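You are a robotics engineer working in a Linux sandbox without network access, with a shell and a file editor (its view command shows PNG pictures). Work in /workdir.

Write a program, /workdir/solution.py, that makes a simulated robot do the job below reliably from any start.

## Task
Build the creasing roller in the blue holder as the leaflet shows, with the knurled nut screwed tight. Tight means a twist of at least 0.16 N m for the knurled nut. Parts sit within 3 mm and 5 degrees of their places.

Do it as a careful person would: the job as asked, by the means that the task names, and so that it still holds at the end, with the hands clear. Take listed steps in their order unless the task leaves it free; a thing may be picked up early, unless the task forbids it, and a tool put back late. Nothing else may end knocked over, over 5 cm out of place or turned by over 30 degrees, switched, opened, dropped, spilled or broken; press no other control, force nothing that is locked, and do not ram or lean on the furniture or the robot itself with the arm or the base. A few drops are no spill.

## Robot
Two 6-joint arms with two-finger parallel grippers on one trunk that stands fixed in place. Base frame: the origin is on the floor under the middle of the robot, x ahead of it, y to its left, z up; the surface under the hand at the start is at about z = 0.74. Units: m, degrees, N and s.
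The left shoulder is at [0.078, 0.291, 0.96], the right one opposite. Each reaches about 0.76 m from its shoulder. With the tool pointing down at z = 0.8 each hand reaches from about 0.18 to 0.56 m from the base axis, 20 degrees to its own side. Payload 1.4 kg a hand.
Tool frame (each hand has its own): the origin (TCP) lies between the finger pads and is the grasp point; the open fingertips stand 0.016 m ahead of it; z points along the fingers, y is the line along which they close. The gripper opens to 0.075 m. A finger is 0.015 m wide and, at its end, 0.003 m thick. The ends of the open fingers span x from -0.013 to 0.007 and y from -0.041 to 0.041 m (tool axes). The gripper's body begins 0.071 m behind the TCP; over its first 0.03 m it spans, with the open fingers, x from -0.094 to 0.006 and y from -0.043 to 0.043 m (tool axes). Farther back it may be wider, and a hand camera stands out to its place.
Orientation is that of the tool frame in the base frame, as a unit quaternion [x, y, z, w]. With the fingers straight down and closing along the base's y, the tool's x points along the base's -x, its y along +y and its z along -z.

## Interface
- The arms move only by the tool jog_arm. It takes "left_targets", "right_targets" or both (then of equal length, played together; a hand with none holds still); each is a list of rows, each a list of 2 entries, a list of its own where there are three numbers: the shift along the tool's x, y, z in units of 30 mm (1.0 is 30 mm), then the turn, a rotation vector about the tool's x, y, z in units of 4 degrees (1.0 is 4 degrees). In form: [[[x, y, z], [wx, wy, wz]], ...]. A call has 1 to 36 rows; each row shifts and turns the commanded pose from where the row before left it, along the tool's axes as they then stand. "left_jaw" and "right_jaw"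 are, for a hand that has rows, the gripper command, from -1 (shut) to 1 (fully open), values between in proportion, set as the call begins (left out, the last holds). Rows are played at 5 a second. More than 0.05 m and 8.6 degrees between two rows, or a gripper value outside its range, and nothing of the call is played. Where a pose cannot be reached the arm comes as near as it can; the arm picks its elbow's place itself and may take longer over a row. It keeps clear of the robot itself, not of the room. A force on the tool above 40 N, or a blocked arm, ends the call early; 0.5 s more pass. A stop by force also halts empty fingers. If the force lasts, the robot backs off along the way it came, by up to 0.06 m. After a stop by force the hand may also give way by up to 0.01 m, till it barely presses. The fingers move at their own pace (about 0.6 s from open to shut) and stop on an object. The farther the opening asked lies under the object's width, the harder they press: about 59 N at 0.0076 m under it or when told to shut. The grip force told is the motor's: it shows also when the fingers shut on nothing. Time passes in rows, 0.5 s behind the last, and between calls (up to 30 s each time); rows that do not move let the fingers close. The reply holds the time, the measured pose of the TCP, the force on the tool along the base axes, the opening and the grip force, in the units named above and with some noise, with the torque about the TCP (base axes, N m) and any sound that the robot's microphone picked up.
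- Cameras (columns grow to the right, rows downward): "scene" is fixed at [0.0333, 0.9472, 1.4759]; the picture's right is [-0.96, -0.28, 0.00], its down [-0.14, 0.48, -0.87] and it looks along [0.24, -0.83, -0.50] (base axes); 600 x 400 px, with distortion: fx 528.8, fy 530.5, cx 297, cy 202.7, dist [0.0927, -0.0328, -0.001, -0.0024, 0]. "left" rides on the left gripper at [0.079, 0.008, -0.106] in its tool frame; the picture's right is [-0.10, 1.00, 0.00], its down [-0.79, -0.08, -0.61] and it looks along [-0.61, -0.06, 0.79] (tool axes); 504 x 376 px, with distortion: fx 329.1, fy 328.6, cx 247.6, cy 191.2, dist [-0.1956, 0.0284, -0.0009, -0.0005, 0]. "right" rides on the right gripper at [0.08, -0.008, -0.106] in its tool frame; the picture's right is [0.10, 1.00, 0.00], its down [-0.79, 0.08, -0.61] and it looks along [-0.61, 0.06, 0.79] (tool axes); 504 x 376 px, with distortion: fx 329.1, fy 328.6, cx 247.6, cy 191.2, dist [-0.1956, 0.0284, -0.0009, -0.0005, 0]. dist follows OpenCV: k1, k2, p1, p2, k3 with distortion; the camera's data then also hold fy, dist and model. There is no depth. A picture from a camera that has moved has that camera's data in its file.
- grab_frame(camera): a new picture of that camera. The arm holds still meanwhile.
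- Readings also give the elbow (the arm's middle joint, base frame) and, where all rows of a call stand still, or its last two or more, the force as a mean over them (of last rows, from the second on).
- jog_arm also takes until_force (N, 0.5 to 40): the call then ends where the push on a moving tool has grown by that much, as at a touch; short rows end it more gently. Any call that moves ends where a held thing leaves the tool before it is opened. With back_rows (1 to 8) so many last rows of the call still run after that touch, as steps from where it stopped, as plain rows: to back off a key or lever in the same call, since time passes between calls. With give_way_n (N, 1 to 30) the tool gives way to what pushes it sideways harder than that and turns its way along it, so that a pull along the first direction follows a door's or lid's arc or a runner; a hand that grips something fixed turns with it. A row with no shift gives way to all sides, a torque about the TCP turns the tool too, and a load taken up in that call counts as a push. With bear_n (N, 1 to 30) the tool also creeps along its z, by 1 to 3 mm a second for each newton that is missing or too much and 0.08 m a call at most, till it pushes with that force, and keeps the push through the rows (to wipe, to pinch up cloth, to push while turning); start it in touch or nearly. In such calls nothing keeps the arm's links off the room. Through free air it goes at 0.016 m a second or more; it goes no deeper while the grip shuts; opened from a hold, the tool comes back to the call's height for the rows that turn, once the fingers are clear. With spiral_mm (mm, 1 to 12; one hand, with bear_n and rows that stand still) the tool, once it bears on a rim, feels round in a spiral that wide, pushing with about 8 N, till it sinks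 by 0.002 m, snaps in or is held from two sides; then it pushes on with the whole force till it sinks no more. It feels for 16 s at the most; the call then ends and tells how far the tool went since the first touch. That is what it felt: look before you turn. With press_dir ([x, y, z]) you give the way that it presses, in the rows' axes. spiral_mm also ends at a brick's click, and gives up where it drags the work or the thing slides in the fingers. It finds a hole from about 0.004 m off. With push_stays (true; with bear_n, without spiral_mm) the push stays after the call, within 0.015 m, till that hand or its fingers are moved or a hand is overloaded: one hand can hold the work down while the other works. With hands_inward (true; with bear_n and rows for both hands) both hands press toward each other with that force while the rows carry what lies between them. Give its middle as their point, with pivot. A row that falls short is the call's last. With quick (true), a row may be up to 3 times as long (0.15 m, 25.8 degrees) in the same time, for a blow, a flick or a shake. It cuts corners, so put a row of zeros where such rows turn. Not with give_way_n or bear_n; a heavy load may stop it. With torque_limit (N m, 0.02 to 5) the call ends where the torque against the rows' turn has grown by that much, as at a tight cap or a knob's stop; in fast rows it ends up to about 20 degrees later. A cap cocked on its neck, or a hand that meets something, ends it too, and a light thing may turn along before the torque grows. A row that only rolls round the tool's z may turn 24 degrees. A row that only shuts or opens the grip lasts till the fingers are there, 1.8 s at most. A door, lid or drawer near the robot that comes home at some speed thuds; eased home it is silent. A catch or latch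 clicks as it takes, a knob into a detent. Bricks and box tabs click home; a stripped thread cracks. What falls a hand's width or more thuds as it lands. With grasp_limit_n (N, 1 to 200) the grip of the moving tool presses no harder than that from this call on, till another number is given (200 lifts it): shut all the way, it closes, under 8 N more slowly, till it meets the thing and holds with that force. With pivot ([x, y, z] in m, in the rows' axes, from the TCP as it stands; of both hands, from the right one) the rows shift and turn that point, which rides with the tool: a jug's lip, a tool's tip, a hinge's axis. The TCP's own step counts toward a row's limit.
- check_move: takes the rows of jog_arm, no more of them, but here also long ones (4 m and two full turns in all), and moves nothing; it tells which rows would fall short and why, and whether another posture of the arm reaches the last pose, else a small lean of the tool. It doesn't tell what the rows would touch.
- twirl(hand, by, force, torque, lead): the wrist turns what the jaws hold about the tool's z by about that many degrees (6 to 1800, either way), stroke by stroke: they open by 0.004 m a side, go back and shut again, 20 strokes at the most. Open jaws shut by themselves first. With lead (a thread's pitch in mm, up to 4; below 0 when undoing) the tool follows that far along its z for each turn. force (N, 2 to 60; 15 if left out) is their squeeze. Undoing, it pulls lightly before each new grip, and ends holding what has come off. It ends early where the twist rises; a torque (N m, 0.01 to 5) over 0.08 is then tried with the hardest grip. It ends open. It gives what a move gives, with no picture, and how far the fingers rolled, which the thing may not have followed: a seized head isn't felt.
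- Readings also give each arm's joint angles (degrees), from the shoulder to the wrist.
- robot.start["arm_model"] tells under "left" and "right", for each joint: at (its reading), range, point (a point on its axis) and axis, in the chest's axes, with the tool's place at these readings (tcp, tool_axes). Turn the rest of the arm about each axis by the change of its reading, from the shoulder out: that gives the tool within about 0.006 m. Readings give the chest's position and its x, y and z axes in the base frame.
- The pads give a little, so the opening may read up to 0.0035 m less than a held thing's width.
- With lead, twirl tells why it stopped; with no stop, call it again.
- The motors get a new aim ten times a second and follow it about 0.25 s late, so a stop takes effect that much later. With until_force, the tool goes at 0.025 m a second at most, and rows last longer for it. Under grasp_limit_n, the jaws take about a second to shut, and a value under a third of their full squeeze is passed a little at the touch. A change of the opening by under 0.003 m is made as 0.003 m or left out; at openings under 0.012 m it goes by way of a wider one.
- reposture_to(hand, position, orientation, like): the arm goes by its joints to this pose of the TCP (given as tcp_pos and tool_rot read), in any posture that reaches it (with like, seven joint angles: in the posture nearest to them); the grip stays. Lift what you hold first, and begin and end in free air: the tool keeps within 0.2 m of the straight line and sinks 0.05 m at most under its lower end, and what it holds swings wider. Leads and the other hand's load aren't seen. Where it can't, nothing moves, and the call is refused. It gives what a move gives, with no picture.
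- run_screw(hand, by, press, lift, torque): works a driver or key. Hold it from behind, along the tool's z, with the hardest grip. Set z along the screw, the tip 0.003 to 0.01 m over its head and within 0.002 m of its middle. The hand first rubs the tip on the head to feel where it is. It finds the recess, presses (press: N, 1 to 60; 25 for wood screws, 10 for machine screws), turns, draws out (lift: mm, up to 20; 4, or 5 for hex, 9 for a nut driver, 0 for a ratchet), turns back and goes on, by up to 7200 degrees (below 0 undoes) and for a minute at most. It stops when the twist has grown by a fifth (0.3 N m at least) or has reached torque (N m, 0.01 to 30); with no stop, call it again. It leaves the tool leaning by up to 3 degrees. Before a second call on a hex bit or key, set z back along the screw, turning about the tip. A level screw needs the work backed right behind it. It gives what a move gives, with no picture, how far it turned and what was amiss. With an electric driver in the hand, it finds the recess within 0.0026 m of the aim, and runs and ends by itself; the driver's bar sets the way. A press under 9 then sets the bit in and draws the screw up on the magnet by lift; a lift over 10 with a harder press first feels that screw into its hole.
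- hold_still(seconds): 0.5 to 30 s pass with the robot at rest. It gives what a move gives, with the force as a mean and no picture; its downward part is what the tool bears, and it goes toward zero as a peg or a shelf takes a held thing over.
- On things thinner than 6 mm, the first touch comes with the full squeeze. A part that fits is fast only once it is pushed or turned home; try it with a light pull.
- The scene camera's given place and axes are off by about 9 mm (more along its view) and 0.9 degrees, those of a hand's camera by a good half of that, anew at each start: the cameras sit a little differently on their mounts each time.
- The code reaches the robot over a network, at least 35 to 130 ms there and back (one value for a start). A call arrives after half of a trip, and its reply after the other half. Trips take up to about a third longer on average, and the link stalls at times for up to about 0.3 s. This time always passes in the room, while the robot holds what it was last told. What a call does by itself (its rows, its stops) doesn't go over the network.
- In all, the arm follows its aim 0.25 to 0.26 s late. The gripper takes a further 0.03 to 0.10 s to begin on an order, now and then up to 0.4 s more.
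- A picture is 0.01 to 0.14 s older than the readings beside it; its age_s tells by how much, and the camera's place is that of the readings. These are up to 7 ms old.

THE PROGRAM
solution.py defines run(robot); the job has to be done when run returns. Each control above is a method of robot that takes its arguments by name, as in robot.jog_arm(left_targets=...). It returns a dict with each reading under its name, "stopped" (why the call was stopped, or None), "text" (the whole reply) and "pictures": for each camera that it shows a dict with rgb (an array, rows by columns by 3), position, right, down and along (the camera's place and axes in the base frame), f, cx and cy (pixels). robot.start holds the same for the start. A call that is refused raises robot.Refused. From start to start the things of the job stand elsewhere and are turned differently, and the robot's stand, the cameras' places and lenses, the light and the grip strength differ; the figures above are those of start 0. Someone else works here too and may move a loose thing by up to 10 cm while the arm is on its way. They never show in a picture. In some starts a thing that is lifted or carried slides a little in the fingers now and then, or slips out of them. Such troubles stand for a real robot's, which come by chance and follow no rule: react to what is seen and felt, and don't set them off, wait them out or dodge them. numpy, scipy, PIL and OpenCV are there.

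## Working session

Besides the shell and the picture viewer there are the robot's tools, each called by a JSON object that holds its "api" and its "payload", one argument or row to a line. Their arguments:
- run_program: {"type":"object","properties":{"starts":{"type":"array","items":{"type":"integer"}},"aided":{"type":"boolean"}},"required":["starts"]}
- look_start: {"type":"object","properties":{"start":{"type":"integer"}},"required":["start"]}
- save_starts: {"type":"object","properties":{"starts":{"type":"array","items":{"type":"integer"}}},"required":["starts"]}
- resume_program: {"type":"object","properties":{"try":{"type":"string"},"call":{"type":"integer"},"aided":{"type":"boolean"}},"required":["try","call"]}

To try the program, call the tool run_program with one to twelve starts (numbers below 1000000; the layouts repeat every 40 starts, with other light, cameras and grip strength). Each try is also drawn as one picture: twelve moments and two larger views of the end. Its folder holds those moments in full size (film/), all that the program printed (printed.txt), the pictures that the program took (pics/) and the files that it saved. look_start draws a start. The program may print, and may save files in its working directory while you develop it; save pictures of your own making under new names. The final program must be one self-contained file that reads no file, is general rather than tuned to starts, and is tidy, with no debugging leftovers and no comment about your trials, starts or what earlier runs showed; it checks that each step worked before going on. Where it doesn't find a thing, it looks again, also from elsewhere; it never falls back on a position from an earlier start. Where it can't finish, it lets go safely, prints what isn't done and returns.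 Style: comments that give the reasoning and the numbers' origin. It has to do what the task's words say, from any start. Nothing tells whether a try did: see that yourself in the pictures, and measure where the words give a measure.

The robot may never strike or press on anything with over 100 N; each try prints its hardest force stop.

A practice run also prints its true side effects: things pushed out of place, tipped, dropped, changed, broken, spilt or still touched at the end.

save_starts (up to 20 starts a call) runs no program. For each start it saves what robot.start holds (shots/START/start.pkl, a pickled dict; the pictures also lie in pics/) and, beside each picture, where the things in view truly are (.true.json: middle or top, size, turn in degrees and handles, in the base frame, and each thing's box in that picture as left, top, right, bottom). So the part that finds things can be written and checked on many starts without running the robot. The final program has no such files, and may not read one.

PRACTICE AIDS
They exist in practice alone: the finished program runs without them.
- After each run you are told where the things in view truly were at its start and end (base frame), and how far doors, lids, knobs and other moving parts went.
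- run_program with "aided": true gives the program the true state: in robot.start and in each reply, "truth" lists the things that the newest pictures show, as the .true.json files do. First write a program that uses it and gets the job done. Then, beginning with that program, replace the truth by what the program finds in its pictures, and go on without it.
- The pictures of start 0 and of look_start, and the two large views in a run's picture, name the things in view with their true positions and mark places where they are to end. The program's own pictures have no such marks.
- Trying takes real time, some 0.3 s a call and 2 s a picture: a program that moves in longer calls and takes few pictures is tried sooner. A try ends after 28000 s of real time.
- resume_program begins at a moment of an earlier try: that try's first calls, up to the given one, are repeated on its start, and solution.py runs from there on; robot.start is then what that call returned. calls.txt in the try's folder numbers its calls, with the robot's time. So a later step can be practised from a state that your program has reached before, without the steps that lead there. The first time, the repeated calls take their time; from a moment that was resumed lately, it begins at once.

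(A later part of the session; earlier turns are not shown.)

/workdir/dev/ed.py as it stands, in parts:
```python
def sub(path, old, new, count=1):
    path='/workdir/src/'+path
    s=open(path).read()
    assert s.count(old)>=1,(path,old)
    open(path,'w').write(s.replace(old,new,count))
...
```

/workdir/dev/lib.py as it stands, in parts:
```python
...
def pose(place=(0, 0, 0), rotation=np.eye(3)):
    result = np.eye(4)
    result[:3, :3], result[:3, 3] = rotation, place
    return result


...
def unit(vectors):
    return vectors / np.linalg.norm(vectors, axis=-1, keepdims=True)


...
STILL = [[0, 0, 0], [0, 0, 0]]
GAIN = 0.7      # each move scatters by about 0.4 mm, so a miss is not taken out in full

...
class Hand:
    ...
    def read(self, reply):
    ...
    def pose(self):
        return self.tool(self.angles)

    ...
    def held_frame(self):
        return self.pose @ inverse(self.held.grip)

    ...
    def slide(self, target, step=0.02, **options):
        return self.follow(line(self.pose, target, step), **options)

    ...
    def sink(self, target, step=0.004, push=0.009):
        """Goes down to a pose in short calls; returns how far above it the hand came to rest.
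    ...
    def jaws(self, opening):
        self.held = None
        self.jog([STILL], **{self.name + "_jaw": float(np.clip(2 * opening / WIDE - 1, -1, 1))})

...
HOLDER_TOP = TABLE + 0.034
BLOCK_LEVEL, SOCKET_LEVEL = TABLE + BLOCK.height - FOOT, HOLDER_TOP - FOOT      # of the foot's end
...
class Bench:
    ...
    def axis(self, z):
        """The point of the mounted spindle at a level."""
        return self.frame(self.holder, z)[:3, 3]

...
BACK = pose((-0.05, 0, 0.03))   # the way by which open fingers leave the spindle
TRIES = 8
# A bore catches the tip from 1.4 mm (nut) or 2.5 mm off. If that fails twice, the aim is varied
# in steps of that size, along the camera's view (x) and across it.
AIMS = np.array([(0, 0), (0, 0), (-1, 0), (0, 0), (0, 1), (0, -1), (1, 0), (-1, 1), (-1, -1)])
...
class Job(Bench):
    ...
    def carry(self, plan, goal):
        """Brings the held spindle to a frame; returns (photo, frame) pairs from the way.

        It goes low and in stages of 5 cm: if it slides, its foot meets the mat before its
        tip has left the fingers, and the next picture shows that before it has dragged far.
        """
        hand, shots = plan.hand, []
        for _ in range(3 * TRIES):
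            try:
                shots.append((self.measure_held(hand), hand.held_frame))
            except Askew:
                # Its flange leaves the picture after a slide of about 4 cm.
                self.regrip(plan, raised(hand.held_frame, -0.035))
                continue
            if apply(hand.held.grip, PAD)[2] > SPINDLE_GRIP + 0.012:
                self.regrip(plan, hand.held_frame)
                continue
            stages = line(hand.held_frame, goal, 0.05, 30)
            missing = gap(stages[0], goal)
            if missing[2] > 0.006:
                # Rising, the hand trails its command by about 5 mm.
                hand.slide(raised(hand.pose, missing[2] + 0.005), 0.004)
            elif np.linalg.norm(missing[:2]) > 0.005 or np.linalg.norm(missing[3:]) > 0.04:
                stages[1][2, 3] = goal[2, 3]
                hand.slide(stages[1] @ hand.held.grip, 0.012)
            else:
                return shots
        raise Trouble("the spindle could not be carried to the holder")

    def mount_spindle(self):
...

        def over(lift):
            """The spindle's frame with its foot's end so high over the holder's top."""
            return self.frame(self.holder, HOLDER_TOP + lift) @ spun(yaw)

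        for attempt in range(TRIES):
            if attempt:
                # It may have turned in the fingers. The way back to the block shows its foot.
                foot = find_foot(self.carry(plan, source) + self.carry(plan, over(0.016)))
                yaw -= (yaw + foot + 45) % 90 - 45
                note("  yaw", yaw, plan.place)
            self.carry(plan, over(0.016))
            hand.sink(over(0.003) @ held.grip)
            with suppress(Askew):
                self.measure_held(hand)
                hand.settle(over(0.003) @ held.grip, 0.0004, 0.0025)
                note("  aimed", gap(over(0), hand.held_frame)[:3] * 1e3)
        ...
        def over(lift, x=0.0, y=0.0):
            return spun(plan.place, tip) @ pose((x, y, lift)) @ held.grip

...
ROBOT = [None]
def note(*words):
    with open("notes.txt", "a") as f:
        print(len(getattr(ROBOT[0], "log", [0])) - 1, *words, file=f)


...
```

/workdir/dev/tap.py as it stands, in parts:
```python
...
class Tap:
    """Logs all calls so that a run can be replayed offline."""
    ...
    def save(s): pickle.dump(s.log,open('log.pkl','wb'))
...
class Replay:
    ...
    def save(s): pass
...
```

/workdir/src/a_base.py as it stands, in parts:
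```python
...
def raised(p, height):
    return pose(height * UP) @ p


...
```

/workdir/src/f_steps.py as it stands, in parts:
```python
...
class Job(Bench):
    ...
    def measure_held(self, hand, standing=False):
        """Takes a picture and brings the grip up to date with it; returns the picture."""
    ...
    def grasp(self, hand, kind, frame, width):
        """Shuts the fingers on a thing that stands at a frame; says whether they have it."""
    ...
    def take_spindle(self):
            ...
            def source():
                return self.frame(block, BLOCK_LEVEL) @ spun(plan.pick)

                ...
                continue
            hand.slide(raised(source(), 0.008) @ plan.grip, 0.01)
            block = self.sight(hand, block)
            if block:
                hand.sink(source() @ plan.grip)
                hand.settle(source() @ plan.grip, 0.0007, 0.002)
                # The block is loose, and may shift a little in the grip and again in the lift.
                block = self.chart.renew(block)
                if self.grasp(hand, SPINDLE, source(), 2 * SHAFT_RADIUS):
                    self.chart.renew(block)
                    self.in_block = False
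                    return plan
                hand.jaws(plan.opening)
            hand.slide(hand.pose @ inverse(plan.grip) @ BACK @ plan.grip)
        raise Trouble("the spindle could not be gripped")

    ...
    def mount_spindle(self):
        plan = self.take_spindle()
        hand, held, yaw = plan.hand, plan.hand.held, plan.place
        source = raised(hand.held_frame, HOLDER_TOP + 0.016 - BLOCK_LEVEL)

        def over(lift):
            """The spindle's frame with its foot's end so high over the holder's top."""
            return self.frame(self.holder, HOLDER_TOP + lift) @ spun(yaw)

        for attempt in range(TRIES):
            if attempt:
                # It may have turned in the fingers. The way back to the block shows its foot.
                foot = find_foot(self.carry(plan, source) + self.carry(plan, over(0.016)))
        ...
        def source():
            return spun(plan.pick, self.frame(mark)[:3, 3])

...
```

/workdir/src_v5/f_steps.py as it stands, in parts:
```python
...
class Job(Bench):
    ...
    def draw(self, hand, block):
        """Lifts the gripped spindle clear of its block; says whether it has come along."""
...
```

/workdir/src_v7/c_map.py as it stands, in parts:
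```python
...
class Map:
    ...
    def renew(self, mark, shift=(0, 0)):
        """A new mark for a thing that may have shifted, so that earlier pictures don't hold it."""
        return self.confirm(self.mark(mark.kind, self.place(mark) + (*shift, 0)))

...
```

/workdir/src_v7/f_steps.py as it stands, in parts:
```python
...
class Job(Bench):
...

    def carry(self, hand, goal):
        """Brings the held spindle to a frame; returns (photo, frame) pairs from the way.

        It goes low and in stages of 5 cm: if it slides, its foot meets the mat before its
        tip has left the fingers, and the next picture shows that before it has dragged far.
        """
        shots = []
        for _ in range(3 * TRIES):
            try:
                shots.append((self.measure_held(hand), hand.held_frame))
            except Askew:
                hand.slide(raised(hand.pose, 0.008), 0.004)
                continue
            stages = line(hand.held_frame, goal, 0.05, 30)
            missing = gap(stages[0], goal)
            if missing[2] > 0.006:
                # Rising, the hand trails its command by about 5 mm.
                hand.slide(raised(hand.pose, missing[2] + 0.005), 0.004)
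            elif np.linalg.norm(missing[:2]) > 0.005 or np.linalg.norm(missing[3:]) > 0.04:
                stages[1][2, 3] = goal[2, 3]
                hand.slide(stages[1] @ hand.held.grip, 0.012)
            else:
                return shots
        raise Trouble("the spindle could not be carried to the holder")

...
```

{"api": "run_program", "payload": {
  "starts": [300,202,260,204,218,228],
  "aided": true
}}

```text
start 300: the program ran to its end; ended at 599 s after 343 calls; force stops 0; side effects: none; picture: runs/050_start300/film.png
truly, at the start (base frame, m): steel spindle middle [0.554, 0.139, 0.824], turned -128.0 degrees; feed wheel middle [0.593, -0.013, 0.749], turned -32.0 degrees; short spacer middle [0.486, -0.24, 0.748], turned 53.0 degrees; creasing wheel middle [0.411, -0.111, 0.747], turned -89.0 degrees; long spacer middle [0.326, 0.117, 0.756], turned 139.0 degrees; creasing wheel middle [0.588, -0.117, 0.747], turned -144.0 degrees; steel collar middle [0.462, -0.358, 0.746], turned 175.0 degrees; knurled nut middle [0.453, 0.097, 0.747], turned 166.0 degrees; gusset envelope bottom flap middle [0.333, 0.45, 0.741], turned to 0.0 degrees (shut 90.0, open 0.0); gusset envelope bottom gusset middle [0.381, 0.45, 0.741], turned to 0.0 degrees (shut 90.0, open 0.0); gusset envelope middle [0.449, 0.45, 0.741], turned -90.0 degrees; gusset envelope right gusset middle [0.449, 0.36, 0.741], turned to -0.0 degrees (shut 90.0, open 0.0); gusset envelope right flap middle [0.449, 0.331, 0.741], turned to -0.0 degrees (shut 90.0, open 0.0); gusset envelope left gusset middle [0.449, 0.54, 0.741], turned to -0.0 degrees (shut 90.0, open 0.0); gusset envelope left flap middle [0.449, 0.569, 0.741], turned to -0.0 degrees (shut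 90.0, open 0.0); gusset envelope top gusset middle [0.519, 0.45, 0.741], turned to 0.0 degrees (shut 90.0, open 0.0)
truly, at the end (base frame, m): steel spindle middle [0.487, -0.05, 0.828], turned 179.0 degrees; feed wheel middle [0.593, -0.013, 0.749], turned -32.0 degrees; short spacer middle [0.486, -0.24, 0.748], turned 53.0 degrees; creasing wheel middle [0.411, -0.111, 0.747], turned -89.0 degrees; long spacer middle [0.326, 0.117, 0.756], turned 139.0 degrees; creasing wheel middle [0.588, -0.117, 0.747], turned -144.0 degrees; steel collar middle [0.462, -0.358, 0.746], turned 175.0 degrees; knurled nut middle [0.453, 0.097, 0.747], turned 166.0 degrees; gusset envelope bottom flap middle [0.333, 0.45, 0.741], turned to 0.0 degrees (shut 90.0, open 0.0); gusset envelope bottom gusset middle [0.381, 0.45, 0.741], turned to 0.0 degrees (shut 90.0, open 0.0); gusset envelope right gusset middle [0.449, 0.36, 0.741], turned to -0.0 degrees (shut 90.0, open 0.0); gusset envelope right flap middle [0.449, 0.331, 0.741], turned to -0.0 degrees (shut 90.0, open 0.0); gusset envelope middle [0.449, 0.45, 0.741], turned -90.0 degrees; gusset envelope left gusset middle [0.449, 0.54, 0.741], turned to -0.0 degrees (shut 90.0, open 0.0); gusset envelope left flap middle [0.449, 0.569, 0.741], turned to -0.0 degrees (shut 90.0, open 0.0); gusset envelope top gusset middle [0.519, 0.45, 0.741], turned to 0.0 degrees (shut 90.0, open 0.0)
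truly, parts that move: gusset envelope bottom flap turns from 90 (shut) to 0 (open) degrees: 0 at the start, 0 to 0 on the way, 0 at the end; gusset envelope bottom gusset turns from 90 (shut) to 0 (open) degrees: 0 at the start, 0 to 0 on the way, 0 at the end; gusset envelope right gusset turns from 90 (shut) to 0 (open) degrees: -0 at the start, -0 to -0 on the way, -0 at the end; gusset envelope right flap turns from 90 (shut) to 0 (open) degrees: -0 at the start, -0 to -0 on the way, -0 at the end; gusset envelope left gusset turns from 90 (shut) to 0 (open) degrees: -0 at the start, -0 to -0 on the way, -0 at the end; gusset envelope left flap turns from 90 (shut) to 0 (open) degrees: -0 at the start, -0 to -0 on the way, -0 at the end; gusset envelope top gusset turns from 90 (shut) to 0 (open) degrees: 0 at the start, 0 to 0 on the way, 0 at the end; gusset envelope top flap turns from 90 (shut) to 0 (open) degrees: 0 at the start, 0 to 0 on the way, 0 at the end
The creasing roller is built and its nut is tight.

start 202: the program ran to its end; ended at 200 s after 116 calls; force stops 0; side effects: none; picture: runs/050_start202/film.png
truly, at the start (base frame, m): steel spindle middle [0.478, 0.198, 0.824], turned -96.0 degrees; feed wheel middle [0.583, 0.308, 0.749], turned 139.0 degrees; short spacer middle [0.52, 0.014, 0.748], turned 72.0 degrees; creasing wheel middle [0.587, 0.036, 0.747], turned 38.0 degrees; long spacer middle [0.364, 0.291, 0.756], turned -38.0 degrees; creasing wheel middle [0.392, 0.112, 0.747], turned -31.0 degrees; steel collar middle [0.514, -0.092, 0.746], turned 49.0 degrees; knurled nut middle [0.582, 0.169, 0.747], turned -149.0 degrees; spindle block middle [0.478, 0.198, 0.755], turned -96.0 degrees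; gusset envelope right flap middle [0.449, 0.481, 0.741], turned to -0.0 degrees (shut 90.0, open 0.0); gusset envelope right gusset middle [0.449, 0.51, 0.741], turned to -0.0 degrees (shut 90.0, open 0.0); gusset envelope bottom flap middle [0.333, 0.6, 0.741], turned to 0.0 degrees (shut 90.0, open 0.0); gusset envelope bottom gusset middle [0.381, 0.6, 0.741], turned to 0.0 degrees (shut 90.0, open 0.0)
truly, at the end (base frame, m): steel spindle middle [0.487, 0.101, 0.828], turned -90.0 degrees; feed wheel middle [0.583, 0.308, 0.749], turned 139.0 degrees; short spacer middle [0.52, 0.014, 0.748], turned 72.0 degrees; creasing wheel middle [0.587, 0.036, 0.747], turned 38.0 degrees; long spacer middle [0.364, 0.291, 0.756], turned -38.0 degrees; creasing wheel middle [0.392, 0.112, 0.747], turned -31.0 degrees; steel collar middle [0.514, -0.092, 0.746], turned 49.0 degrees; knurled nut middle [0.582, 0.169, 0.747], turned -149.0 degrees; spindle block middle [0.473, 0.201, 0.755], turned -98.0 degrees
truly, parts that move: gusset envelope right flap turns from 90 (shut) to 0 (open) degrees: -0 at the start, -0 to -0 on the way, -0 at the end; gusset envelope right gusset turns from 90 (shut) to 0 (open) degrees: -0 at the start, -0 to -0 on the way, -0 at the end; gusset envelope bottom flap turns from 90 (shut) to 0 (open) degrees: 0 at the start, 0 to 0 on the way, 0 at the end; gusset envelope bottom gusset turns from 90 (shut) to 0 (open) degrees: 0 at the start, 0 to 0 on the way, 0 at the end; gusset envelope top gusset turns from 90 (shut) to 0 (open) degrees: 0 at the start, 0 to 0 on the way, 0 at the end; gusset envelope top flap turns from 90 (shut) to 0 (open) degrees: 0 at the start, 0 to 0 on the way, 0 at the end; gusset envelope left gusset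 turns from 90 (shut) to 0 (open) degrees: -0 at the start, -0 to -0 on the way, -0 at the end
The creasing roller is built and its nut is tight.

start 260: the program ran to its end; ended at 390 s after 234 calls; force stops 1, the hardest at 40 N; side effects: none; picture: runs/050_start260/film.png
truly, at the start (base frame, m): steel spindle middle [0.554, 0.139, 0.824], turned -128.0 degrees; feed wheel middle [0.593, -0.013, 0.749], turned -32.0 degrees; short spacer middle [0.486, -0.24, 0.748], turned 53.0 degrees; creasing wheel middle [0.411, -0.111, 0.747], turned -89.0 degrees; long spacer middle [0.326, 0.117, 0.756], turned 139.0 degrees; creasing wheel middle [0.588, -0.117, 0.747], turned -144.0 degrees; steel collar middle [0.462, -0.358, 0.746], turned 175.0 degrees; knurled nut middle [0.453, 0.097, 0.747], turned 166.0 degrees; spindle block middle [0.554, 0.139, 0.755], turned -128.0 degrees; gusset envelope right flap middle [0.449, 0.331, 0.741], turned to -0.0 degrees (shut 90.0, open 0.0); gusset envelope right gusset middle [0.449, 0.36, 0.741], turned to -0.0 degrees (shut 90.0, open 0.0); gusset envelope bottom flap middle [0.333, 0.45, 0.741], turned to 0.0 degrees (shut 90.0, open 0.0); gusset envelope bottom gusset middle [0.381, 0.45, 0.741], turned to 0.0 degrees (shut 90.0, open 0.0); gusset envelope middle [0.449, 0.45, 0.741], turned -90.0 degrees
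truly, at the end (base frame, m): steel spindle middle [0.377, 0.061, 0.749], turned -115.0 degrees; feed wheel middle [0.593, -0.013, 0.749], turned -32.0 degrees; short spacer middle [0.486, -0.24, 0.748], turned 53.0 degrees; creasing wheel middle [0.411, -0.111, 0.747], turned -89.0 degrees; long spacer middle [0.252, 0.17, 0.756], turned 127.0 degrees; creasing wheel middle [0.588, -0.117, 0.747], turned -144.0 degrees; steel collar middle [0.462, -0.358, 0.746], turned 175.0 degrees; knurled nut middle [0.453, 0.097, 0.747], turned 166.0 degrees; gusset envelope right flap middle [0.449, 0.331, 0.741], turned to -0.0 degrees (shut 90.0, open 0.0); gusset envelope right gusset middle [0.449, 0.36, 0.741], turned to -0.0 degrees (shut 90.0, open 0.0); spindle block middle [0.549, 0.142, 0.755], turned -128.0 degrees; gusset envelope bottom flap middle [0.333, 0.45, 0.741], turned to 0.0 degrees (shut 90.0, open 0.0); gusset envelope bottom gusset middle [0.381, 0.45, 0.741], turned to 0.0 degrees (shut 90.0, open 0.0); gusset envelope middle [0.449, 0.45, 0.741], turned -90.0 degrees; gusset envelope top gusset middle [0.519, 0.45, 0.741], turned to 0.0 degrees (shut 90.0, open 0.0); gusset envelope top flap middle [0.555, 0.45, 0.741], turned to 0.0 degrees (shut 90.0, open 0.0)
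truly, parts that move: gusset envelope right flap turns from 90 (shut) to 0 (open) degrees: -0 at the start, -0 to -0 on the way, -0 at the end; gusset envelope right gusset turns from 90 (shut) to 0 (open) degrees: -0 at the start, -0 to -0 on the way, -0 at the end; gusset envelope bottom flap turns from 90 (shut) to 0 (open) degrees: 0 at the start, 0 to 0 on the way, 0 at the end; gusset envelope bottom gusset turns from 90 (shut) to 0 (open) degrees: 0 at the start, 0 to 0 on the way, 0 at the end; gusset envelope top gusset turns from 90 (shut) to 0 (open) degrees: 0 at the start, 0 to 0 on the way, 0 at the end; gusset envelope top flap turns from 90 (shut) to 0 (open) degrees: 0 at the start, 0 to 0 on the way, 0 at the end; gusset envelope tab turns from 90 (shut) to 0 (open) degrees: 0 at the start, 0 to 0 on the way, 0 at the end; gusset envelope left gusset turns from 90 (shut) to 0 (open) degrees: -0 at the start, -0 to -0 on the way, -0 at the end
Could not put the spindle into the holder: the spindle could not be carried to the holder.
Not done: put the spindle into the holder; put the feed wheel on; put the short spacer on; put the creasing wheel on; put the long spacer on; put the creasing wheel on; put the steel collar on; put the knurled nut on; screw the nut tight; take the hands away.
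Could not take the hands away: the spindle slipped out of the fingers.

start 204: the program ran to its end; ended at 184 s after 106 calls; force stops 0; side effects: none; picture: runs/050_start204/film.png
truly, at the start (base frame, m): steel spindle middle [0.401, 0.296, 0.824], turned -124.0 degrees; feed wheel middle [0.405, 0.202, 0.749], turned -165.0 degrees; short spacer middle [0.494, -0.12, 0.748], turned -178.0 degrees; creasing wheel middle [0.41, -0.223, 0.747], turned -147.0 degrees; long spacer middle [0.506, 0.065, 0.756], turned -69.0 degrees; creasing wheel middle [0.589, 0.117, 0.747], turned -80.0 degrees; steel collar middle [0.545, -0.035, 0.746], turned 174.0 degrees; knurled nut middle [0.3, 0.133, 0.747], turned -86.0 degrees; spindle block middle [0.401, 0.296, 0.755], turned -124.0 degrees; gusset envelope right flap middle [0.399, 0.481, 0.741], turned to -0.0 degrees (shut 90.0, open 0.0); gusset envelope right gusset middle [0.399, 0.51, 0.741], turned to -0.0 degrees (shut 90.0, open 0.0); gusset envelope bottom gusset middle [0.331, 0.6, 0.741], turned to 0.0 degrees (shut 90.0, open 0.0); gusset envelope middle [0.399, 0.6, 0.741], turned -90.0 degrees; gusset envelope bottom flap middle [0.283, 0.6, 0.741], turned to 0.0 degrees (shut 90.0, open 0.0); gusset envelope top gusset middle [0.469, 0.6, 0.741], turned to 0.0 degrees (shut 90.0, open 0.0)
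truly, at the end (base frame, m): steel spindle middle [0.437, 0.1, 0.828], turned 180.0 degrees; feed wheel middle [0.405, 0.202, 0.749], turned -165.0 degrees; short spacer middle [0.494, -0.12, 0.748], turned -178.0 degrees; creasing wheel middle [0.41, -0.223, 0.747], turned -147.0 degrees; long spacer middle [0.506, 0.065, 0.756], turned -69.0 degrees; creasing wheel middle [0.589, 0.117, 0.747], turned -80.0 degrees; steel collar middle [0.545, -0.035, 0.746], turned 174.0 degrees; knurled nut middle [0.3, 0.133, 0.747], turned -86.0 degrees; spindle block middle [0.399, 0.296, 0.755], turned -124.0 degrees; gusset envelope bottom flap middle [0.283, 0.6, 0.741], turned to 0.0 degrees (shut 90.0, open 0.0); gusset envelope bottom gusset middle [0.331, 0.6, 0.741], turned to 0.0 degrees (shut 90.0, open 0.0); gusset envelope middle [0.399, 0.6, 0.741], turned -90.0 degrees; gusset envelope top gusset middle [0.469, 0.6, 0.741], turned to 0.0 degrees (shut 90.0, open 0.0); gusset envelope top flap middle [0.504, 0.6, 0.741], turned to 0.0 degrees (shut 90.0, open 0.0); gusset envelope left gusset middle [0.399, 0.69, 0.741], turned to -0.0 degrees (shut 90.0, open 0.0)
truly, parts that move: gusset envelope right flap turns from 90 (shut) to 0 (open) degrees: -0 at the start, -0 to -0 on the way, -0 at the end; gusset envelope right gusset turns from 90 (shut) to 0 (open) degrees: -0 at the start, -0 to -0 on the way, -0 at the end; gusset envelope bottom gusset turns from 90 (shut) to 0 (open) degrees: 0 at the start, 0 to 0 on the way, 0 at the end; gusset envelope bottom flap turns from 90 (shut) to 0 (open) degrees: 0 at the start, 0 to 0 on the way, 0 at the end; gusset envelope top gusset turns from 90 (shut) to 0 (open) degrees: 0 at the start, 0 to 0 on the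 way, 0 at the end; gusset envelope top flap turns from 90 (shut) to 0 (open) degrees: 0 at the start, 0 to 0 on the way, 0 at the end; gusset envelope tab turns from 90 (shut) to 0 (open) degrees: 0 at the start, 0 to 0 on the way, 0 at the end; gusset envelope left gusset turns from 90 (shut) to 0 (open) degrees: -0 at the start, -0 to -0 on the way, -0 at the end
The creasing roller is built and its nut is tight.

start 218: the program ran to its end; ended at 224 s after 147 calls; force stops 0; side effects: none; picture: runs/050_start218/film.png
truly, at the start (base frame, m): steel spindle middle [0.457, 0.147, 0.824], turned -88.0 degrees; feed wheel middle [0.331, 0.166, 0.749], turned 117.0 degrees; short spacer middle [0.559, -0.152, 0.748], turned -92.0 degrees; creasing wheel middle [0.517, -0.009, 0.747], turned 38.0 degrees; long spacer middle [0.365, 0.243, 0.756], turned -115.0 degrees; creasing wheel middle [0.489, 0.067, 0.747], turned -85.0 degrees; steel collar middle [0.204, -0.006, 0.746], turned 21.0 degrees; knurled nut middle [0.305, 0.049, 0.747], turned 63.0 degrees; spindle block middle [0.457, 0.147, 0.755], turned -88.0 degrees; gusset envelope right flap middle [0.349, 0.381, 0.741], turned to -0.0 degrees (shut 90.0, open 0.0); gusset envelope right gusset middle [0.349, 0.41, 0.741], turned to -0.0 degrees (shut 90.0, open 0.0); gusset envelope middle [0.349, 0.5, 0.741], turned -90.0 degrees; gusset envelope bottom gusset middle [0.281, 0.5, 0.741], turned to 0.0 degrees (shut 90.0, open 0.0); gusset envelope top gusset middle [0.419, 0.5, 0.741], turned to 0.0 degrees (shut 90.0, open 0.0); gusset envelope bottom flap middle [0.233, 0.5, 0.741], turned to 0.0 degrees (shut 90.0, open 0.0); gusset envelope top flap middle [0.455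, 0.5, 0.741], turned to 0.0 degrees (shut 90.0, open 0.0)
truly, at the end (base frame, m): steel spindle middle [0.387, 0.0, 0.828], turned -90.0 degrees; feed wheel middle [0.331, 0.166, 0.749], turned 117.0 degrees; short spacer middle [0.559, -0.152, 0.748], turned -92.0 degrees; creasing wheel middle [0.517, -0.009, 0.747], turned 38.0 degrees; long spacer middle [0.365, 0.243, 0.756], turned -115.0 degrees; creasing wheel middle [0.489, 0.067, 0.747], turned -85.0 degrees; steel collar middle [0.204, -0.006, 0.746], turned 21.0 degrees; knurled nut middle [0.305, 0.049, 0.747], turned 63.0 degrees; gusset envelope right flap middle [0.349, 0.381, 0.741], turned to -0.0 degrees (shut 90.0, open 0.0); gusset envelope right gusset middle [0.349, 0.41, 0.741], turned to -0.0 degrees (shut 90.0, open 0.0); gusset envelope bottom flap middle [0.233, 0.5, 0.741], turned to 0.0 degrees (shut 90.0, open 0.0); gusset envelope bottom gusset middle [0.281, 0.5, 0.741], turned to 0.0 degrees (shut 90.0, open 0.0); gusset envelope middle [0.349, 0.5, 0.741], turned -90.0 degrees; gusset envelope top gusset middle [0.419, 0.5, 0.741], turned to 0.0 degrees (shut 90.0, open 0.0); gusset envelope top flap middle [0.455, 0.5, 0.741], turned to 0.0 degrees (shut 90.0, open 0.0); gusset envelope tab middle [0.492, 0.5, 0.741], turned to 0.0 degrees (shut 90.0, open 0.0)
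truly, parts that move: gusset envelope right flap turns from 90 (shut) to 0 (open) degrees: -0 at the start, -0 to -0 on the way, -0 at the end; gusset envelope right gusset turns from 90 (shut) to 0 (open) degrees: -0 at the start, -0 to -0 on the way, -0 at the end; gusset envelope bottom gusset turns from 90 (shut) to 0 (open) degrees: 0 at the start, 0 to 0 on the way, 0 at the end; gusset envelope top gusset turns from 90 (shut) to 0 (open) degrees: 0 at the start, 0 to 0 on the way, 0 at the end; gusset envelope bottom flap turns from 90 (shut) to 0 (open) degrees: 0 at the start, 0 to 0 on the way, 0 at the end; gusset envelope top flap turns from 90 (shut) to 0 (open) degrees: 0 at the start, 0 to 0 on the way, 0 at the end; gusset envelope tab turns from 90 (shut) to 0 (open) degrees: 0 at the start, 0 to 0 on the way, 0 at the end; gusset envelope left gusset turns from 90 (shut) to 0 (open) degrees: -0 at the start, -0 to -0 on the way, -0 at the end
The creasing roller is built and its nut is tight.

start 228: the program ran to its end; ended at 413 s after 259 calls; force stops 1, the hardest at 43 N; side effects: none; picture: runs/050_start228/film.png
truly, at the start (base frame, m): steel spindle middle [0.533, 0.095, 0.824], turned -81.0 degrees; feed wheel middle [0.326, 0.067, 0.749], turned 170.0 degrees; short spacer middle [0.568, -0.104, 0.748], turned -70.0 degrees; creasing wheel middle [0.464, -0.222, 0.747], turned -176.0 degrees; long spacer middle [0.406, -0.017, 0.756], turned -157.0 degrees; creasing wheel middle [0.332, -0.101, 0.747], turned -172.0 degrees; steel collar middle [0.531, -0.194, 0.746], turned 115.0 degrees; knurled nut middle [0.476, -0.135, 0.747], turned -86.0 degrees; spindle block middle [0.533, 0.095, 0.755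], turned -81.0 degrees; gusset envelope right flap middle [0.449, 0.331, 0.741], turned to -0.0 degrees (shut 90.0, open 0.0); gusset envelope right gusset middle [0.449, 0.36, 0.741], turned to -0.0 degrees (shut 90.0, open 0.0); gusset envelope bottom flap middle [0.333, 0.45, 0.741], turned to 0.0 degrees (shut 90.0, open 0.0); gusset envelope bottom gusset middle [0.381, 0.45, 0.741], turned to 0.0 degrees (shut 90.0, open 0.0); gusset envelope middle [0.449, 0.45, 0.741], turned -90.0 degrees
truly, at the end (base frame, m): steel spindle middle [0.37, 0.104, 0.75], turned -100.0 degrees; feed wheel middle [0.326, 0.067, 0.749], turned 170.0 degrees; short spacer middle [0.568, -0.104, 0.748], turned -70.0 degrees; creasing wheel middle [0.464, -0.222, 0.747], turned -176.0 degrees; long spacer middle [0.406, -0.017, 0.756], turned -157.0 degrees; creasing wheel middle [0.332, -0.101, 0.747], turned -172.0 degrees; steel collar middle [0.531, -0.194, 0.746], turned 115.0 degrees; knurled nut middle [0.476, -0.135, 0.747], turned -86.0 degrees; spindle block middle [0.509, 0.105, 0.755], turned -89.0 degrees; gusset envelope right flap middle [0.449, 0.331, 0.741], turned to -0.0 degrees (shut 90.0, open 0.0); gusset envelope right gusset middle [0.449, 0.36, 0.741], turned to -0.0 degrees (shut 90.0, open 0.0); gusset envelope bottom gusset middle [0.381, 0.45, 0.741], turned to 0.0 degrees (shut 90.0, open 0.0); gusset envelope middle [0.449, 0.45, 0.741], turned -90.0 degrees; gusset envelope bottom flap middle [0.333, 0.45, 0.741], turned to 0.0 degrees (shut 90.0, open 0.0); gusset envelope top gusset middle [0.519, 0.45, 0.741], turned to 0.0 degrees (shut 90.0, open 0.0); gusset envelope top flap middle [0.554, 0.45, 0.741], turned to 0.0 degrees (shut 90.0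, open 0.0)
truly, parts that move: gusset envelope right flap turns from 90 (shut) to 0 (open) degrees: -0 at the start, -0 to -0 on the way, -0 at the end; gusset envelope right gusset turns from 90 (shut) to 0 (open) degrees: -0 at the start, -0 to -0 on the way, -0 at the end; gusset envelope bottom flap turns from 90 (shut) to 0 (open) degrees: 0 at the start, 0 to 0 on the way, 0 at the end; gusset envelope bottom gusset turns from 90 (shut) to 0 (open) degrees: 0 at the start, 0 to 0 on the way, 0 at the end; gusset envelope top gusset turns from 90 (shut) to 0 (open) degrees: 0 at the start, 0 to 0 on the way, 0 at the end; gusset envelope top flap turns from 90 (shut) to 0 (open) degrees: 0 at the start, 0 to 0 on the way, 0 at the end; gusset envelope left gusset turns from 90 (shut) to 0 (open) degrees: -0 at the start, -0 to -0 on the way, -0 at the end; gusset envelope left flap turns from 90 (shut) to 0 (open) degrees: -0 at the start, -0 to -0 on the way, -0 at the end
Could not put the spindle into the holder: the spindle could not be carried to the holder.
Not done: put the spindle into the holder; put the feed wheel on; put the short spacer on; put the creasing wheel on; put the long spacer on; put the creasing wheel on; put the steel collar on; put the knurled nut on; screw the nut tight; take the hands away.
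Could not take the hands away: the spindle slipped out of the fingers.
```

```bash
cd /workdir; for r in 202 204 218 300 260 228; do echo == $r; grep -v "stray" runs/050_start$r/notes.txt | sed -n '/MADE/,/checkpoint 1/p' | head -24 | cut -c1-150; done
```

```text
== 202
51   MADE SLIDE (5, 0, 0.025) 0.0109
52   held [ -0.43  -0.29 -28.     1.62   0.02] 0.825 at [475.01 140.91 766.02] [([0.478, 0.144, 0.843], 1, -94.0)]
59   eased 0.0116 6.5 [474.18 140.86 749.63] [([0.476, 0.145, 0.824], 1, -94.0)]
64   left 0.022790544216108488 [-1.8, 0.7, -0.9]
66   held [-0.77 -0.16 -3.63  6.09  0.04] 0.875 at [453.27 147.61 746.77] [([0.463, 0.148, 0.823], 6, -94.0)]
71   eased 0.0116 6.6 [453.77 147.26 739.74] [([0.463, 0.148, 0.817], 6, -94.0)]
79   left -0.00011296694264228968 [0.9, -0.1, 7.4]
81   held [-0.74 -0.26 -1.42 -0.39  0.04] 0.875 at [454.74 146.9  738.7 ] [([0.455, 0.15, 0.816], 1, -94.0)]
83   held [-0.09  0.06  0.   -0.    0.06] 0.925 at [426.28 155.51 762.11] [([0.435, 0.157, 0.84], 6, -94.0)]
85   held [-0.01 -0.04  0.   -0.    0.08] 0.85 at [426.36 155.54 796.22] [([0.435, 0.157, 0.873], 6, -94.0)]
87   held [ 0.05  0.04  0.   -0.    0.05] 0.875 at [455.6  126.88 794.05] [([0.46, 0.129, 0.872], 3, -92.0)]
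89   held [-0.01 -0.06  0.   -0.    0.05] 0.875 at [485.62  97.6  791.47] [([0.487, 0.101, 0.869], 0, -90.0)]
94   held [ 0.09  0.01  0.   -0.    0.07] 0.875 at [484.21  96.67 776.04] [([0.485, 0.1, 0.854], 0, -90.0)]
100   aimed [ 0.81 -1.    3.44]
110   held [ 0.01 -0.    0.   -0.    0.05] 0.9 at [485.61  96.76 751.11] [([0.487, 0.101, 0.829], 0, -90.0)]
113   sits spindle 1.0 1.0 [([0.487, 0.101, 0.828], 0, -90.0)]
113 checkpoint 1 None
== 204
52   MADE SLIDE (5, 0, 0) 0.011
53   held [ -0.6    0.66 -36.35   3.1    0.03] 0.9 at [408.24 215.98 757.94] [([0.414, 0.212, 0.834], 1, -149.0)]
57   eased 0.0115 6.8 [408.2  215.72 757.51] [([0.414, 0.212, 0.834], 0, -149.0)]
66   left 0.0005715091046369913 [0.5, -0.2, 7.3]
68   held [-0.59 -0.33 -0.92 -0.84  0.03] 0.9 at [409.2  216.   757.06] [([0.412, 0.213, 0.834], 1, -148.0)]
70   held [-0.11  0.07  0.   -0.    0.02] 0.85 at [382.66 222.27 770.38] [([0.393, 0.218, 0.847], 4, -148.0)]
72   held [ 0.02 -0.01  0.   -0.    0.03] 0.875 at [382.38 222.33 795.64] [([0.393, 0.218, 0.873], 4, -148.0)]
74   held [-0.04 -0.05  0.   -0.    0.05] 0.825 at [400.39 184.23 794.01] [([0.408, 0.18, 0.871], 2, -159.0)]
76   held [-0.06 -0.    0.   -0.    0.04] 0.9 at [416.97 144.38 789.84] [([0.423, 0.141, 0.867], 1, -169.0)]
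78   held [ 0.12 -0.    0.   -0.    0.05] 0.825 at [432.64 103.23 789.91] [([0.436, 0.1, 0.867], 1, 180.0)]
84   held [-0.01  0.    0.   -0.    0.04] 0.825 at [431.62 103.61 774.01] [([0.435, 0.101, 0.851], 0, 180.0)]
90   aimed [ 0.65 -0.15  2.26]
100   held [ 0.07  0.02  0.   -0.    0.04] 0.875 at [433.46 102.94 750.92] [([0.436, 0.101, 0.828], 0, 180.0)]
103   sits spindle 1.0 1.0 [([0.437, 0.1, 0.828], 0, 180.0)]
103 checkpoint 1 None
== 218
44   MADE SLIDE (2, 0.04, 0) 0.0112
45   held [ -0.07   0.21 -36.19  -2.35   0.  ] 0.95 at [455.7  146.79 746.51] [([0.456, 0.146, 0.824], 0, -88.0)]
49   eased 0.0119 7.6 [456.5  146.91 746.34] [([0.456, 0.146, 0.824], 0, -88.0)]
54   left 0.030915759376704766 [-4.0, 1.3, 0.1]
56   held [ 0.03 -0.3  -0.15 -2.49 -0.  ] 0.875 at [454.86 146.16 746.87] [([0.456, 0.146, 0.824], 0, -84.0)]
60   eased 0.0119 6.2 [455.32 146.08 746.09] [([0.456, 0.146, 0.824], 0, -83.0)]
68   left -0.0016405882419832096 [-0.3, 1.2, 5.7]
70   held [-1.45 -0.29 -1.2   1.6   0.08] 0.825 at [455.83 145.78 745.  ] [([0.456, 0.145, 0.824], 0, -83.0)]
72   held [ 0.19  0.    0.   -0.    0.04] 0.625 at [431.83 154.72 765.51] [([0.44, 0.152, 0.844], 5, -83.0)]
74   held [-0.14 -0.15  0.   -0.    0.13] 0.675 at [429.35 155.2  794.05] [([0.438, 0.152, 0.873], 6, -81.0)]
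76   held [-0.01  0.16  0.   -0.    0.11] 0.725 at [419.54 116.83 791.37] [([0.425, 0.115, 0.87], 4, -81.0)]
78   held [-0.04  0.03  0.   -0.    0.09] 0.775 at [407.56  77.96 791.18] [([0.411, 0.077, 0.87], 2, -80.0)]
80   held [ 0.05 -0.01  0.   -0.    0.1 ] 0.8 at [396.61  39.84 791.6 ] [([0.397, 0.04, 0.87], 1, -80.0)]
82   held [-0.07  0.05  0.   -0.    0.07] 0.825 at [388.07  -0.09 789.95] [([0.387, 0.001, 0.869], 1, -81.0)]
87   held [ 0.09 -0.01  0.   -0.    0.12] 0.875 at [385.46   0.55 775.77] [([0.384, 0.001, 0.855], 1, -81.0)]
87   aimed [-0.06 -0.02  1.77]
98   held [-0.06  0.1   0.   -0.    0.11] 0.85 at [387.06   0.06 770.23] [([0.385, 0.001, 0.849], 2, -81.0)]
99   held [-0.01  0.    0.   -0.    0.11] 0.775 at [387.     0.06 770.22] [([0.385, 0.001, 0.849], 2, -81.0)]
101   held [-0.09  0.    0.   -0.    0.11] 0.775 at [382.05   1.83 782.  ] [([0.383, 0.002, 0.861], 0, -81.0)]
103   held [-0.06  0.02  0.   -0.    0.09] 0.775 at [381.04   2.92 790.69] [([0.382, 0.002, 0.87], 0, -81.0)]
105   held [ 0.1  -0.07  0.   -0.    0.12] 0.775 at [398.49  37.54 792.02] [([0.4, 0.037, 0.871], 0, -80.0)]
107   held [-0.03  0.01  0.   -0.    0.11] 0.825 at [417.37  73.55 789.86] [([0.418, 0.073, 0.869], 0, -80.0)]
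109   held [-0.03  0.04  0.   -0.    0.1 ] 0.775 at [436.2  110.48 789.54] [([0.437, 0.11, 0.868], 1, -79.0)]
111   held [-0.03 -0.09  0.   -0.    0.11] 0.725 at [453.01 148.09 789.85] [([0.453, 0.148, 0.868], 1, -79.0)]
== 300
44   MADE SLIDE (2, 0.022, 0) 0.0112
45   held [  0.11  -0.43 -18.13  -3.02  -0.01] 0.925 at [555.91 139.37 746.65] [([0.553, 0.14, 0.825], 0, -128.0)]
49   eased 0.0119 6.2 [556.15 139.59 745.41] [([0.554, 0.139, 0.824], 1, -128.0)]
54   left 0.013013876201061536 [-2.5, 0.9, -0.1]
56   held [ 0.12 -0.16 -0.16 -4.24 -0.01] 0.9 at [556.69 140.39 746.16] [([0.553, 0.14, 0.824], 1, -134.0)]
60   eased 0.0116 6.0 [557.36 140.43 745.74] [([0.554, 0.14, 0.824], 0, -135.0)]
65   left -0.0004529903094480092 [-1.9, 0.0, 6.0]
67   held [-1.13 -0.26 -0.99 -0.34  0.07] 0.9 at [558.01 139.45 745.3 ] [([0.555, 0.14, 0.824], 0, -135.0)]
69   held [-0.71 -0.03 -0.42 -2.02  0.04] 0.775 at [536.55 147.15 759.71] [([0.539, 0.145, 0.839], 5, -136.0)]
71   held [ 0.02 -0.02  0.   -0.    0.07] 0.8 at [534.11 148.55 790.97] [([0.538, 0.146, 0.87], 6, -136.0)]
73   held [-0.04  0.02  0.   -0.    0.06] 0.875 at [526.59 111.81 793.44] [([0.529, 0.109, 0.873], 5, -146.0)]
75   held [ 0.02  0.02  0.   -0.    0.08] 0.9 at [518.63  72.73 794.12] [([0.519, 0.071, 0.874], 4, -156.0)]
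77   held [-0.01 -0.    0.   -0.    0.08] 0.825 at [508.69  32.41 790.55] [([0.509, 0.031, 0.87], 3, -167.0)]
79   held [-0.01 -0.03  0.   -0.    0.11] 0.9 at [497.47  -8.57 788.39] [([0.497, -0.009, 0.868], 3, -178.0)]
81   held [-0.05  0.07  0.   -0.    0.08] 0.85 at [487.93 -50.54 789.52] [([0.487, -0.048, 0.869], 2, 172.0)]
84   held [-0.01 -0.02  0.   -0.    0.09] 0.825 at [486.44 -49.42 777.53] [([0.486, -0.049, 0.857], 2, 171.0)]
84   aimed [-0.72  0.52  3.53]
92   felt [ 6.47 -6.5  -3.89]
97   held [-1.08  0.04  1.72  4.91  0.07] 0.875 at [488.2  -48.07 772.47] [([0.489, -0.051, 0.85], 5, 169.0)]
98   held [-0.01 -0.    0.   -0.    0.07] 0.925 at [488.21 -47.65 772.45] [([0.489, -0.051, 0.85], 5, 169.0)]
100   held [ 0.01  0.    0.   -0.    0.08] 0.925 at [475.53 -36.67 773.37] [([0.48, -0.043, 0.851], 9, 169.0)]
102   held [-0.02  0.    0.   -0.    0.06] 0.875 at [460.31 -20.93 780.28] [([0.47, -0.033, 0.857], 13, 170.0)]
104   held [ 0.01  0.02  0.   -0.    0.06] 0.925 at [452.92 -11.83 792.43] [([0.463, -0.025, 0.869], 14, 170.0)]
106   held [ 0.   -0.02  0.   -0.    0.05] 0.85 at [475.75  26.5  785.68] [([0.485, 0.017, 0.862], 11, -177.0)]
== 260
59   MADE SLIDE (6, 0, 0.04) 0.0099
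60   held [ -0.14   0.59 -23.86  23.21   0.01] 0.325 at [508.79   2.11 793.38] [([0.503, 0.006, 0.817], 4, -160.0)]
64   eased 0.0092 6.8 [509.58  -3.74 757.16] [([0.495, 0.005, 0.816], 11, -168.0)]
69   left 0.028341926949528085 [-1.8, 1.0, 0.9]
71   held [-0.01  3.04 -6.74 15.41  0.  ] 0.175 at [501.75  -2.57 758.87] [([0.488, 0.008, 0.816], 15, -171.0)]
72   eased 0.0092 5.7 [501.75  -2.57 723.87] [([0.488, 0.008, 0.816], 16, -171.0)]
77   left 0.06041229153419825 [-1.1, 0.8, 1.5]
79   held [-0.03  1.12 -3.48 -8.36 -0.01] 0.45 at [492.94   2.69 726.07] [([0.48, 0.012, 0.816], 15, -172.0)]
80   eased 0.0092 5.6 [492.94   2.69 691.07] [([0.48, 0.012, 0.816], 15, -172.0)]
85   left 0.0927547467516503 [-1.4, 0.9, 3.1]
87   held [0. 0. 0. 0. 0.] 0.0 at [480.52  10.97 694.45] [([0.472, 0.018, 0.816], 11, -173.0)]
88   eased 0.0092 5.9 [480.52  10.97 659.45] [([0.472, 0.018, 0.816], 11, -173.0)]
93   left 0.12495150966737556 [0.0, -0.2, 5.3]
95   held [  0.04   0.43 -29.19 -16.19  -0.01] 0.325 at [464.1   23.4  661.88] [([0.463, 0.025, 0.817], 3, -174.0)]
96   eased 0.0092 5.7 [464.1   23.4  626.88] [([0.463, 0.025, 0.817], 3, -174.0)]
98   stopped: stopped in row 5 (left hand): the held thing left the tool; the commanded pose is now the measured one
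98   left 0.12828956458791652 [0.4, 0.1, 0.7]
100   held [0. 0. 0. 0. 0.] 0.0 at [434.59  43.56 626.26] [([0.377, 0.059, 0.75], 94, -39.0)]
101   eased 0.0003 0.0 [434.59  43.56 591.26] [([0.377, 0.059, 0.75], 94, -39.0)]
118   left 0.08913583555958604 [0.0, 0.8, 0.8]
120   held [ -0.11   0.1   10.67 -16.1    0.03] 0.375 at [437.79  46.98 593.4 ] [([0.38, 0.063, 0.749], 94, -108.0)]
121   eased 0.0003 0.1 [437.79  46.98 558.4 ] [([0.38, 0.063, 0.749], 94, -108.0)]
129   left 0.10447529891387142 [0.4, 2.3, 5.9]
131   held [0. 0. 0. 0. 0.] 0.0 at [437.11  50.62 559.63] [([0.377, 0.061, 0.749], 94, -115.0)]
== 228
48   MADE SLIDE (2, 0.05, 0) 0.0108
49   held [ -0.29  -0.15 -48.06  -1.41   0.02] 0.85 at [534.7   97.27 745.36] [([0.532, 0.097, 0.824], 0, -81.0)]
53   eased 0.0118 6.6 [533.73  97.5  746.29] [([0.531, 0.097, 0.825], 0, -81.0)]
58   left 0.043505168443846776 [0.3, 0.4, 1.2]
60   held [-0.25 -0.43 -1.31 -3.45  0.01] 0.95 at [534.26  98.38 745.36] [([0.53, 0.097, 0.824], 1, -86.0)]
64   eased 0.0118 6.3 [536.48  97.47 744.71] [([0.531, 0.097, 0.824], 0, -86.0)]
70   left 0.03589319229731247 [-5.5, 1.5, 1.5]
72   held [-0.27 -0.31  0.82 -6.71  0.02] 0.9 at [534.65  97.53 746.63] [([0.528, 0.098, 0.825], 3, -90.0)]
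76   eased 0.0118 5.7 [537.74  95.55 746.1 ] [([0.531, 0.097, 0.824], 0, -91.0)]
84   left 0.0004524967952266312 [-0.4, 0.6, 5.8]
86   held [-1.45 -0.29 -3.15  2.34  0.09] 0.625 at [535.27  96.95 743.36] [([0.532, 0.096, 0.824], 0, -91.0)]
88   held [-1.01 -0.05 -5.15 -0.66  0.06] 0.5 at [508.21 108.2  752.34] [([0.511, 0.105, 0.831], 1, -95.0)]
90   held [-1.42 -0.11  1.7  -0.28  0.09] 0.5 at [504.72 109.22 793.96] [([0.509, 0.105, 0.871], 2, -95.0)]
92   held [-1.04  0.18 -0.64 -1.1   0.06] 0.45 at [500.    69.64 793.49] [([0.502, 0.067, 0.87], 1, -98.0)]
100   eased 0.0108 6.4 [498.87  69.85 734.45] [([0.501, 0.067, 0.846], 1, -98.0)]
105   left 0.04137428650332953 [-1.5, 0.8, -0.2]
107   held [-0.89  0.29 32.77 -2.2   0.07] 0.525 at [485.8   77.51 767.46] [([0.479, 0.077, 0.846], 5, -98.0)]
109   held [-1.02  0.17  1.66  1.79  0.07] 0.45 at [479.36  81.14 783.3 ] [([0.475, 0.079, 0.862], 3, -98.0)]
116   eased 0.0108 6.1 [477.42  81.43 733.19] [([0.474, 0.079, 0.846], 3, -98.0)]
121   left 0.042752600263037066 [-2.8, 1.2, -1.5]
123   held [-1.11  0.59 34.92  3.17  0.09] 0.45 at [460.52  90.33 733.87] [([0.457, 0.088, 0.847], 2, -98.0)]
124   eased 0.0108 6.5 [460.52  90.33 698.87] [([0.457, 0.088, 0.844], 2, -98.0)]
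133   left 0.04741803826034041 [-1.0, 0.9, -0.1]
135   held [-0.68  0.61 26.35 -8.49  0.06] 0.475 at [455.07  94.81 698.41] [([0.45, 0.094, 0.817], 7, -98.0)]
```

```bash
cd /workdir; cp src_v7/*.py src/; python - <<'EOF'
import sys; sys.path.insert(0,'dev')
from ed import *
sub('f_steps.py','''                if self.grasp(hand, SPINDLE, source(), 2 * SHAFT_RADIUS):
                    self.chart.renew(block)
                    self.in_block = False
                    return plan
''','''                if self.grasp(hand, SPINDLE, source(), 2 * SHAFT_RADIUS):
                    self.chart.renew(block)
                    if self.draw(hand):
                        self.in_block = False
                        return plan
''')
sub('f_steps.py','''    def carry(self, hand, goal):''','''    def draw(self, hand):
        """Lifts the spindle; says whether it has left the block, and else sets it down again."""
        hand.slide(raised(hand.pose, CARRY_LEVEL + 0.005 - BLOCK_LEVEL), 0.004)
        # One that has slid back all the way may even have its flange outside the picture.
        with suppress(Askew):
            self.measure_held(hand)
            if hand.held_frame[2, 3] > TABLE + BLOCK.height - 0.004:
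                return True
        print("Trying again: the spindle slid back into its block.")
        hand.sink(raised(hand.pose, -FOOT))
        return False

    def carry(self, hand, goal):''')
sub('f_steps.py','''        source = raised(hand.held_frame, HOLDER_TOP + 0.016 - BLOCK_LEVEL)
''','''        source = raised(hand.held_frame, CARRY_LEVEL - hand.held_frame[2, 3])
''')
EOF
grep -n "def renew" -A16 src/c_map.py; sed -n 1,400p src/c_map.py | grep -n "def add" -A62
```

```text
133:    def renew(self, mark, shift=(0, 0)):
134-        """A new mark for a thing that may have shifted, so that earlier pictures don't hold it."""
135-        return self.confirm(self.mark(mark.kind, self.place(mark) + (*shift, 0)))
136-
137-    def pair(self, view, sighting, reach):
138-        """Books a sighting on the nearest mark of its kind within reach, or on a new one."""
139-        place = view.camera.at_height(sighting.middle, TABLE + sighting.kind.height)[:2]
140-        near = [(np.linalg.norm(self.place(m)[:2] - place), m) for m in self.marks
141-                if m.kind is sighting.kind and not m.gone]
142-        distance, mark = min(near, key=lambda both: both[0], default=(np.inf, None))
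143-        if distance >= reach:
144-            mark = self.mark(sighting.kind, (*place, sighting.yaw))
145-        # A square looks the same every quarter turn.
146-        quarters = round((sighting.yaw - self.place(mark)[2]) / (np.pi / 2))
147-        view.sightings.append(
148-            (mark, sighting._replace(points=apply(spun(90 * quarters), sighting.points))))
149-        mark.seen += 1
198:    def add(self, view, photo, sightings):
199-        """Takes in a later picture."""
200-        self.views.append(view)
201-        for sighting in sightings:
202-            self.pair(view, sighting, 0.015)
203-        for tolerance in (2, 0.5, 0):
204-            self.refine(tolerance)
205-        # What won't fit its mark has been moved a little, unless it is the fixed holder.
206-        for stray in self.strays(view):
207-            note("  stray", stray[0].kind.name)
208-            view.sightings[:] = [pair for pair in view.sightings if pair is not stray]
209-            if stray[0].kind is not HOLDER:
210-                self.pair(view, stray[1]._replace(yaw=self.place(stray[0])[2]), 0)
211-        for mark, _ in view.sightings:
212-            self.confirm(mark)
213-        self.aim(view)
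214-        self.note_bare(view, photo)
```

```bash
cd /workdir; python - <<'EOF'
import sys; sys.path.insert(0,'dev')
from ed import *
sub('f_steps.py','''TRIES = 8
''','''TRIES = 8
HOVER = 0.016                   # the spindle's foot is carried so high over the holder's top
''')
sub('f_steps.py','''        hand.slide(raised(hand.pose, CARRY_LEVEL + 0.005 - BLOCK_LEVEL), 0.004)
''','''        hand.slide(raised(hand.pose, HOLDER_TOP + HOVER + LAG - BLOCK_LEVEL), 0.004)
''')
sub('f_steps.py','''                # Rising, the hand trails its command by about 5 mm.
                hand.slide(raised(hand.pose, missing[2] + 0.005), 0.004)
''','''                hand.slide(raised(hand.pose, missing[2] + LAG), 0.004)
''')
sub('f_steps.py','''        source = raised(hand.held_frame, CARRY_LEVEL - hand.held_frame[2, 3])
''','''        source = raised(hand.held_frame, HOLDER_TOP + HOVER - hand.held_frame[2, 3])
''')
sub('f_steps.py','over(0.016)','over(HOVER)',5)
sub('d_motion.py','''GAIN = 0.7 ''','''LAG = 0.005     # a rising hand trails its command by about so much
GAIN = 0.7 ''')
EOF
bash dev/build.sh; grep -n "HOVER\|LAG" src/*.py
cat > dev/slide_test.py <<'EOF'
import sys; sys.path.insert(0,'/workdir/dev')
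import lib, numpy as np, os
from tap import *
MODES=[('early',0.03),('early',0.045),('early',0.02),('drop',2,0),('drop',5,0),('drop',5,0.025),('early',0.038),('drop',6,0.04)]
def run(robot):
    robot=Tap(robot); lib.ROBOT[0]=robot
    lib.Job.stack=lambda s,k: None; lib.Job.screw_nut=lambda s: None
    k=int(open('/tmp/mode_k').read()) if os.path.exists('/tmp/mode_k') else 0
    open('/tmp/mode_k','w').write(str(k+1))
    mode=MODES[k%len(MODES)]
    real=lib.Job.measure_held; draw=lib.Job.draw; n=[0]; first=[True]
    def measure(s,hand,standing=False):
        n[0]+=1
        if mode[0]=='drop' and n[0]==mode[1]:
            held=hand.held
            hand.jaws(0.0135); hand.jaws(0)
            if mode[2]:
                d=lib.unit((s.axis(0)-hand.pose[:3,3])*(1,1,0))*mode[2]
                hand.slide(lib.pose(d)@hand.pose,0.012)
            hand.held=held
            lib.note('  MADE SLIDE',mode,hand.opening)
        return real(s,hand,standing)
    def draw2(s,hand):
        if mode[0]=='early' and first[0]:
            first[0]=False; held=hand.held
            hand.jaws(0.016); hand.slide(lib.raised(hand.pose,mode[1]+0.004),0.008); hand.jaws(0); hand.held=held
            lib.note('  MADE SLIDE',mode,hand.opening)
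            lib.LAG-=mode[1]
            try: return draw(s,hand)
            finally: lib.LAG+=mode[1]
        return draw(s,hand)
    lib.Job.measure_held=measure; lib.Job.draw=draw2
    try: lib.run(robot)
    finally: robot.save()
EOF
rm -f /tmp/mode_k; cp dev/slide_test.py solution.py
```

```text
src/d_motion.py:7:LAG = 0.005     # a rising hand trails its command by about so much
src/f_steps.py:8:HOVER = 0.016                   # the spindle's foot is carried so high over the holder's top
src/f_steps.py:133:        hand.slide(raised(hand.pose, HOLDER_TOP + HOVER + LAG - BLOCK_LEVEL), 0.004)
src/f_steps.py:159:                hand.slide(raised(hand.pose, missing[2] + LAG), 0.004)
src/f_steps.py:170:        source = raised(hand.held_frame, HOLDER_TOP + HOVER - hand.held_frame[2, 3])
src/f_steps.py:179:                foot = find_foot(self.carry(hand, source) + self.carry(hand, over(HOVER)))
src/f_steps.py:182:            self.carry(hand, over(HOVER))
```

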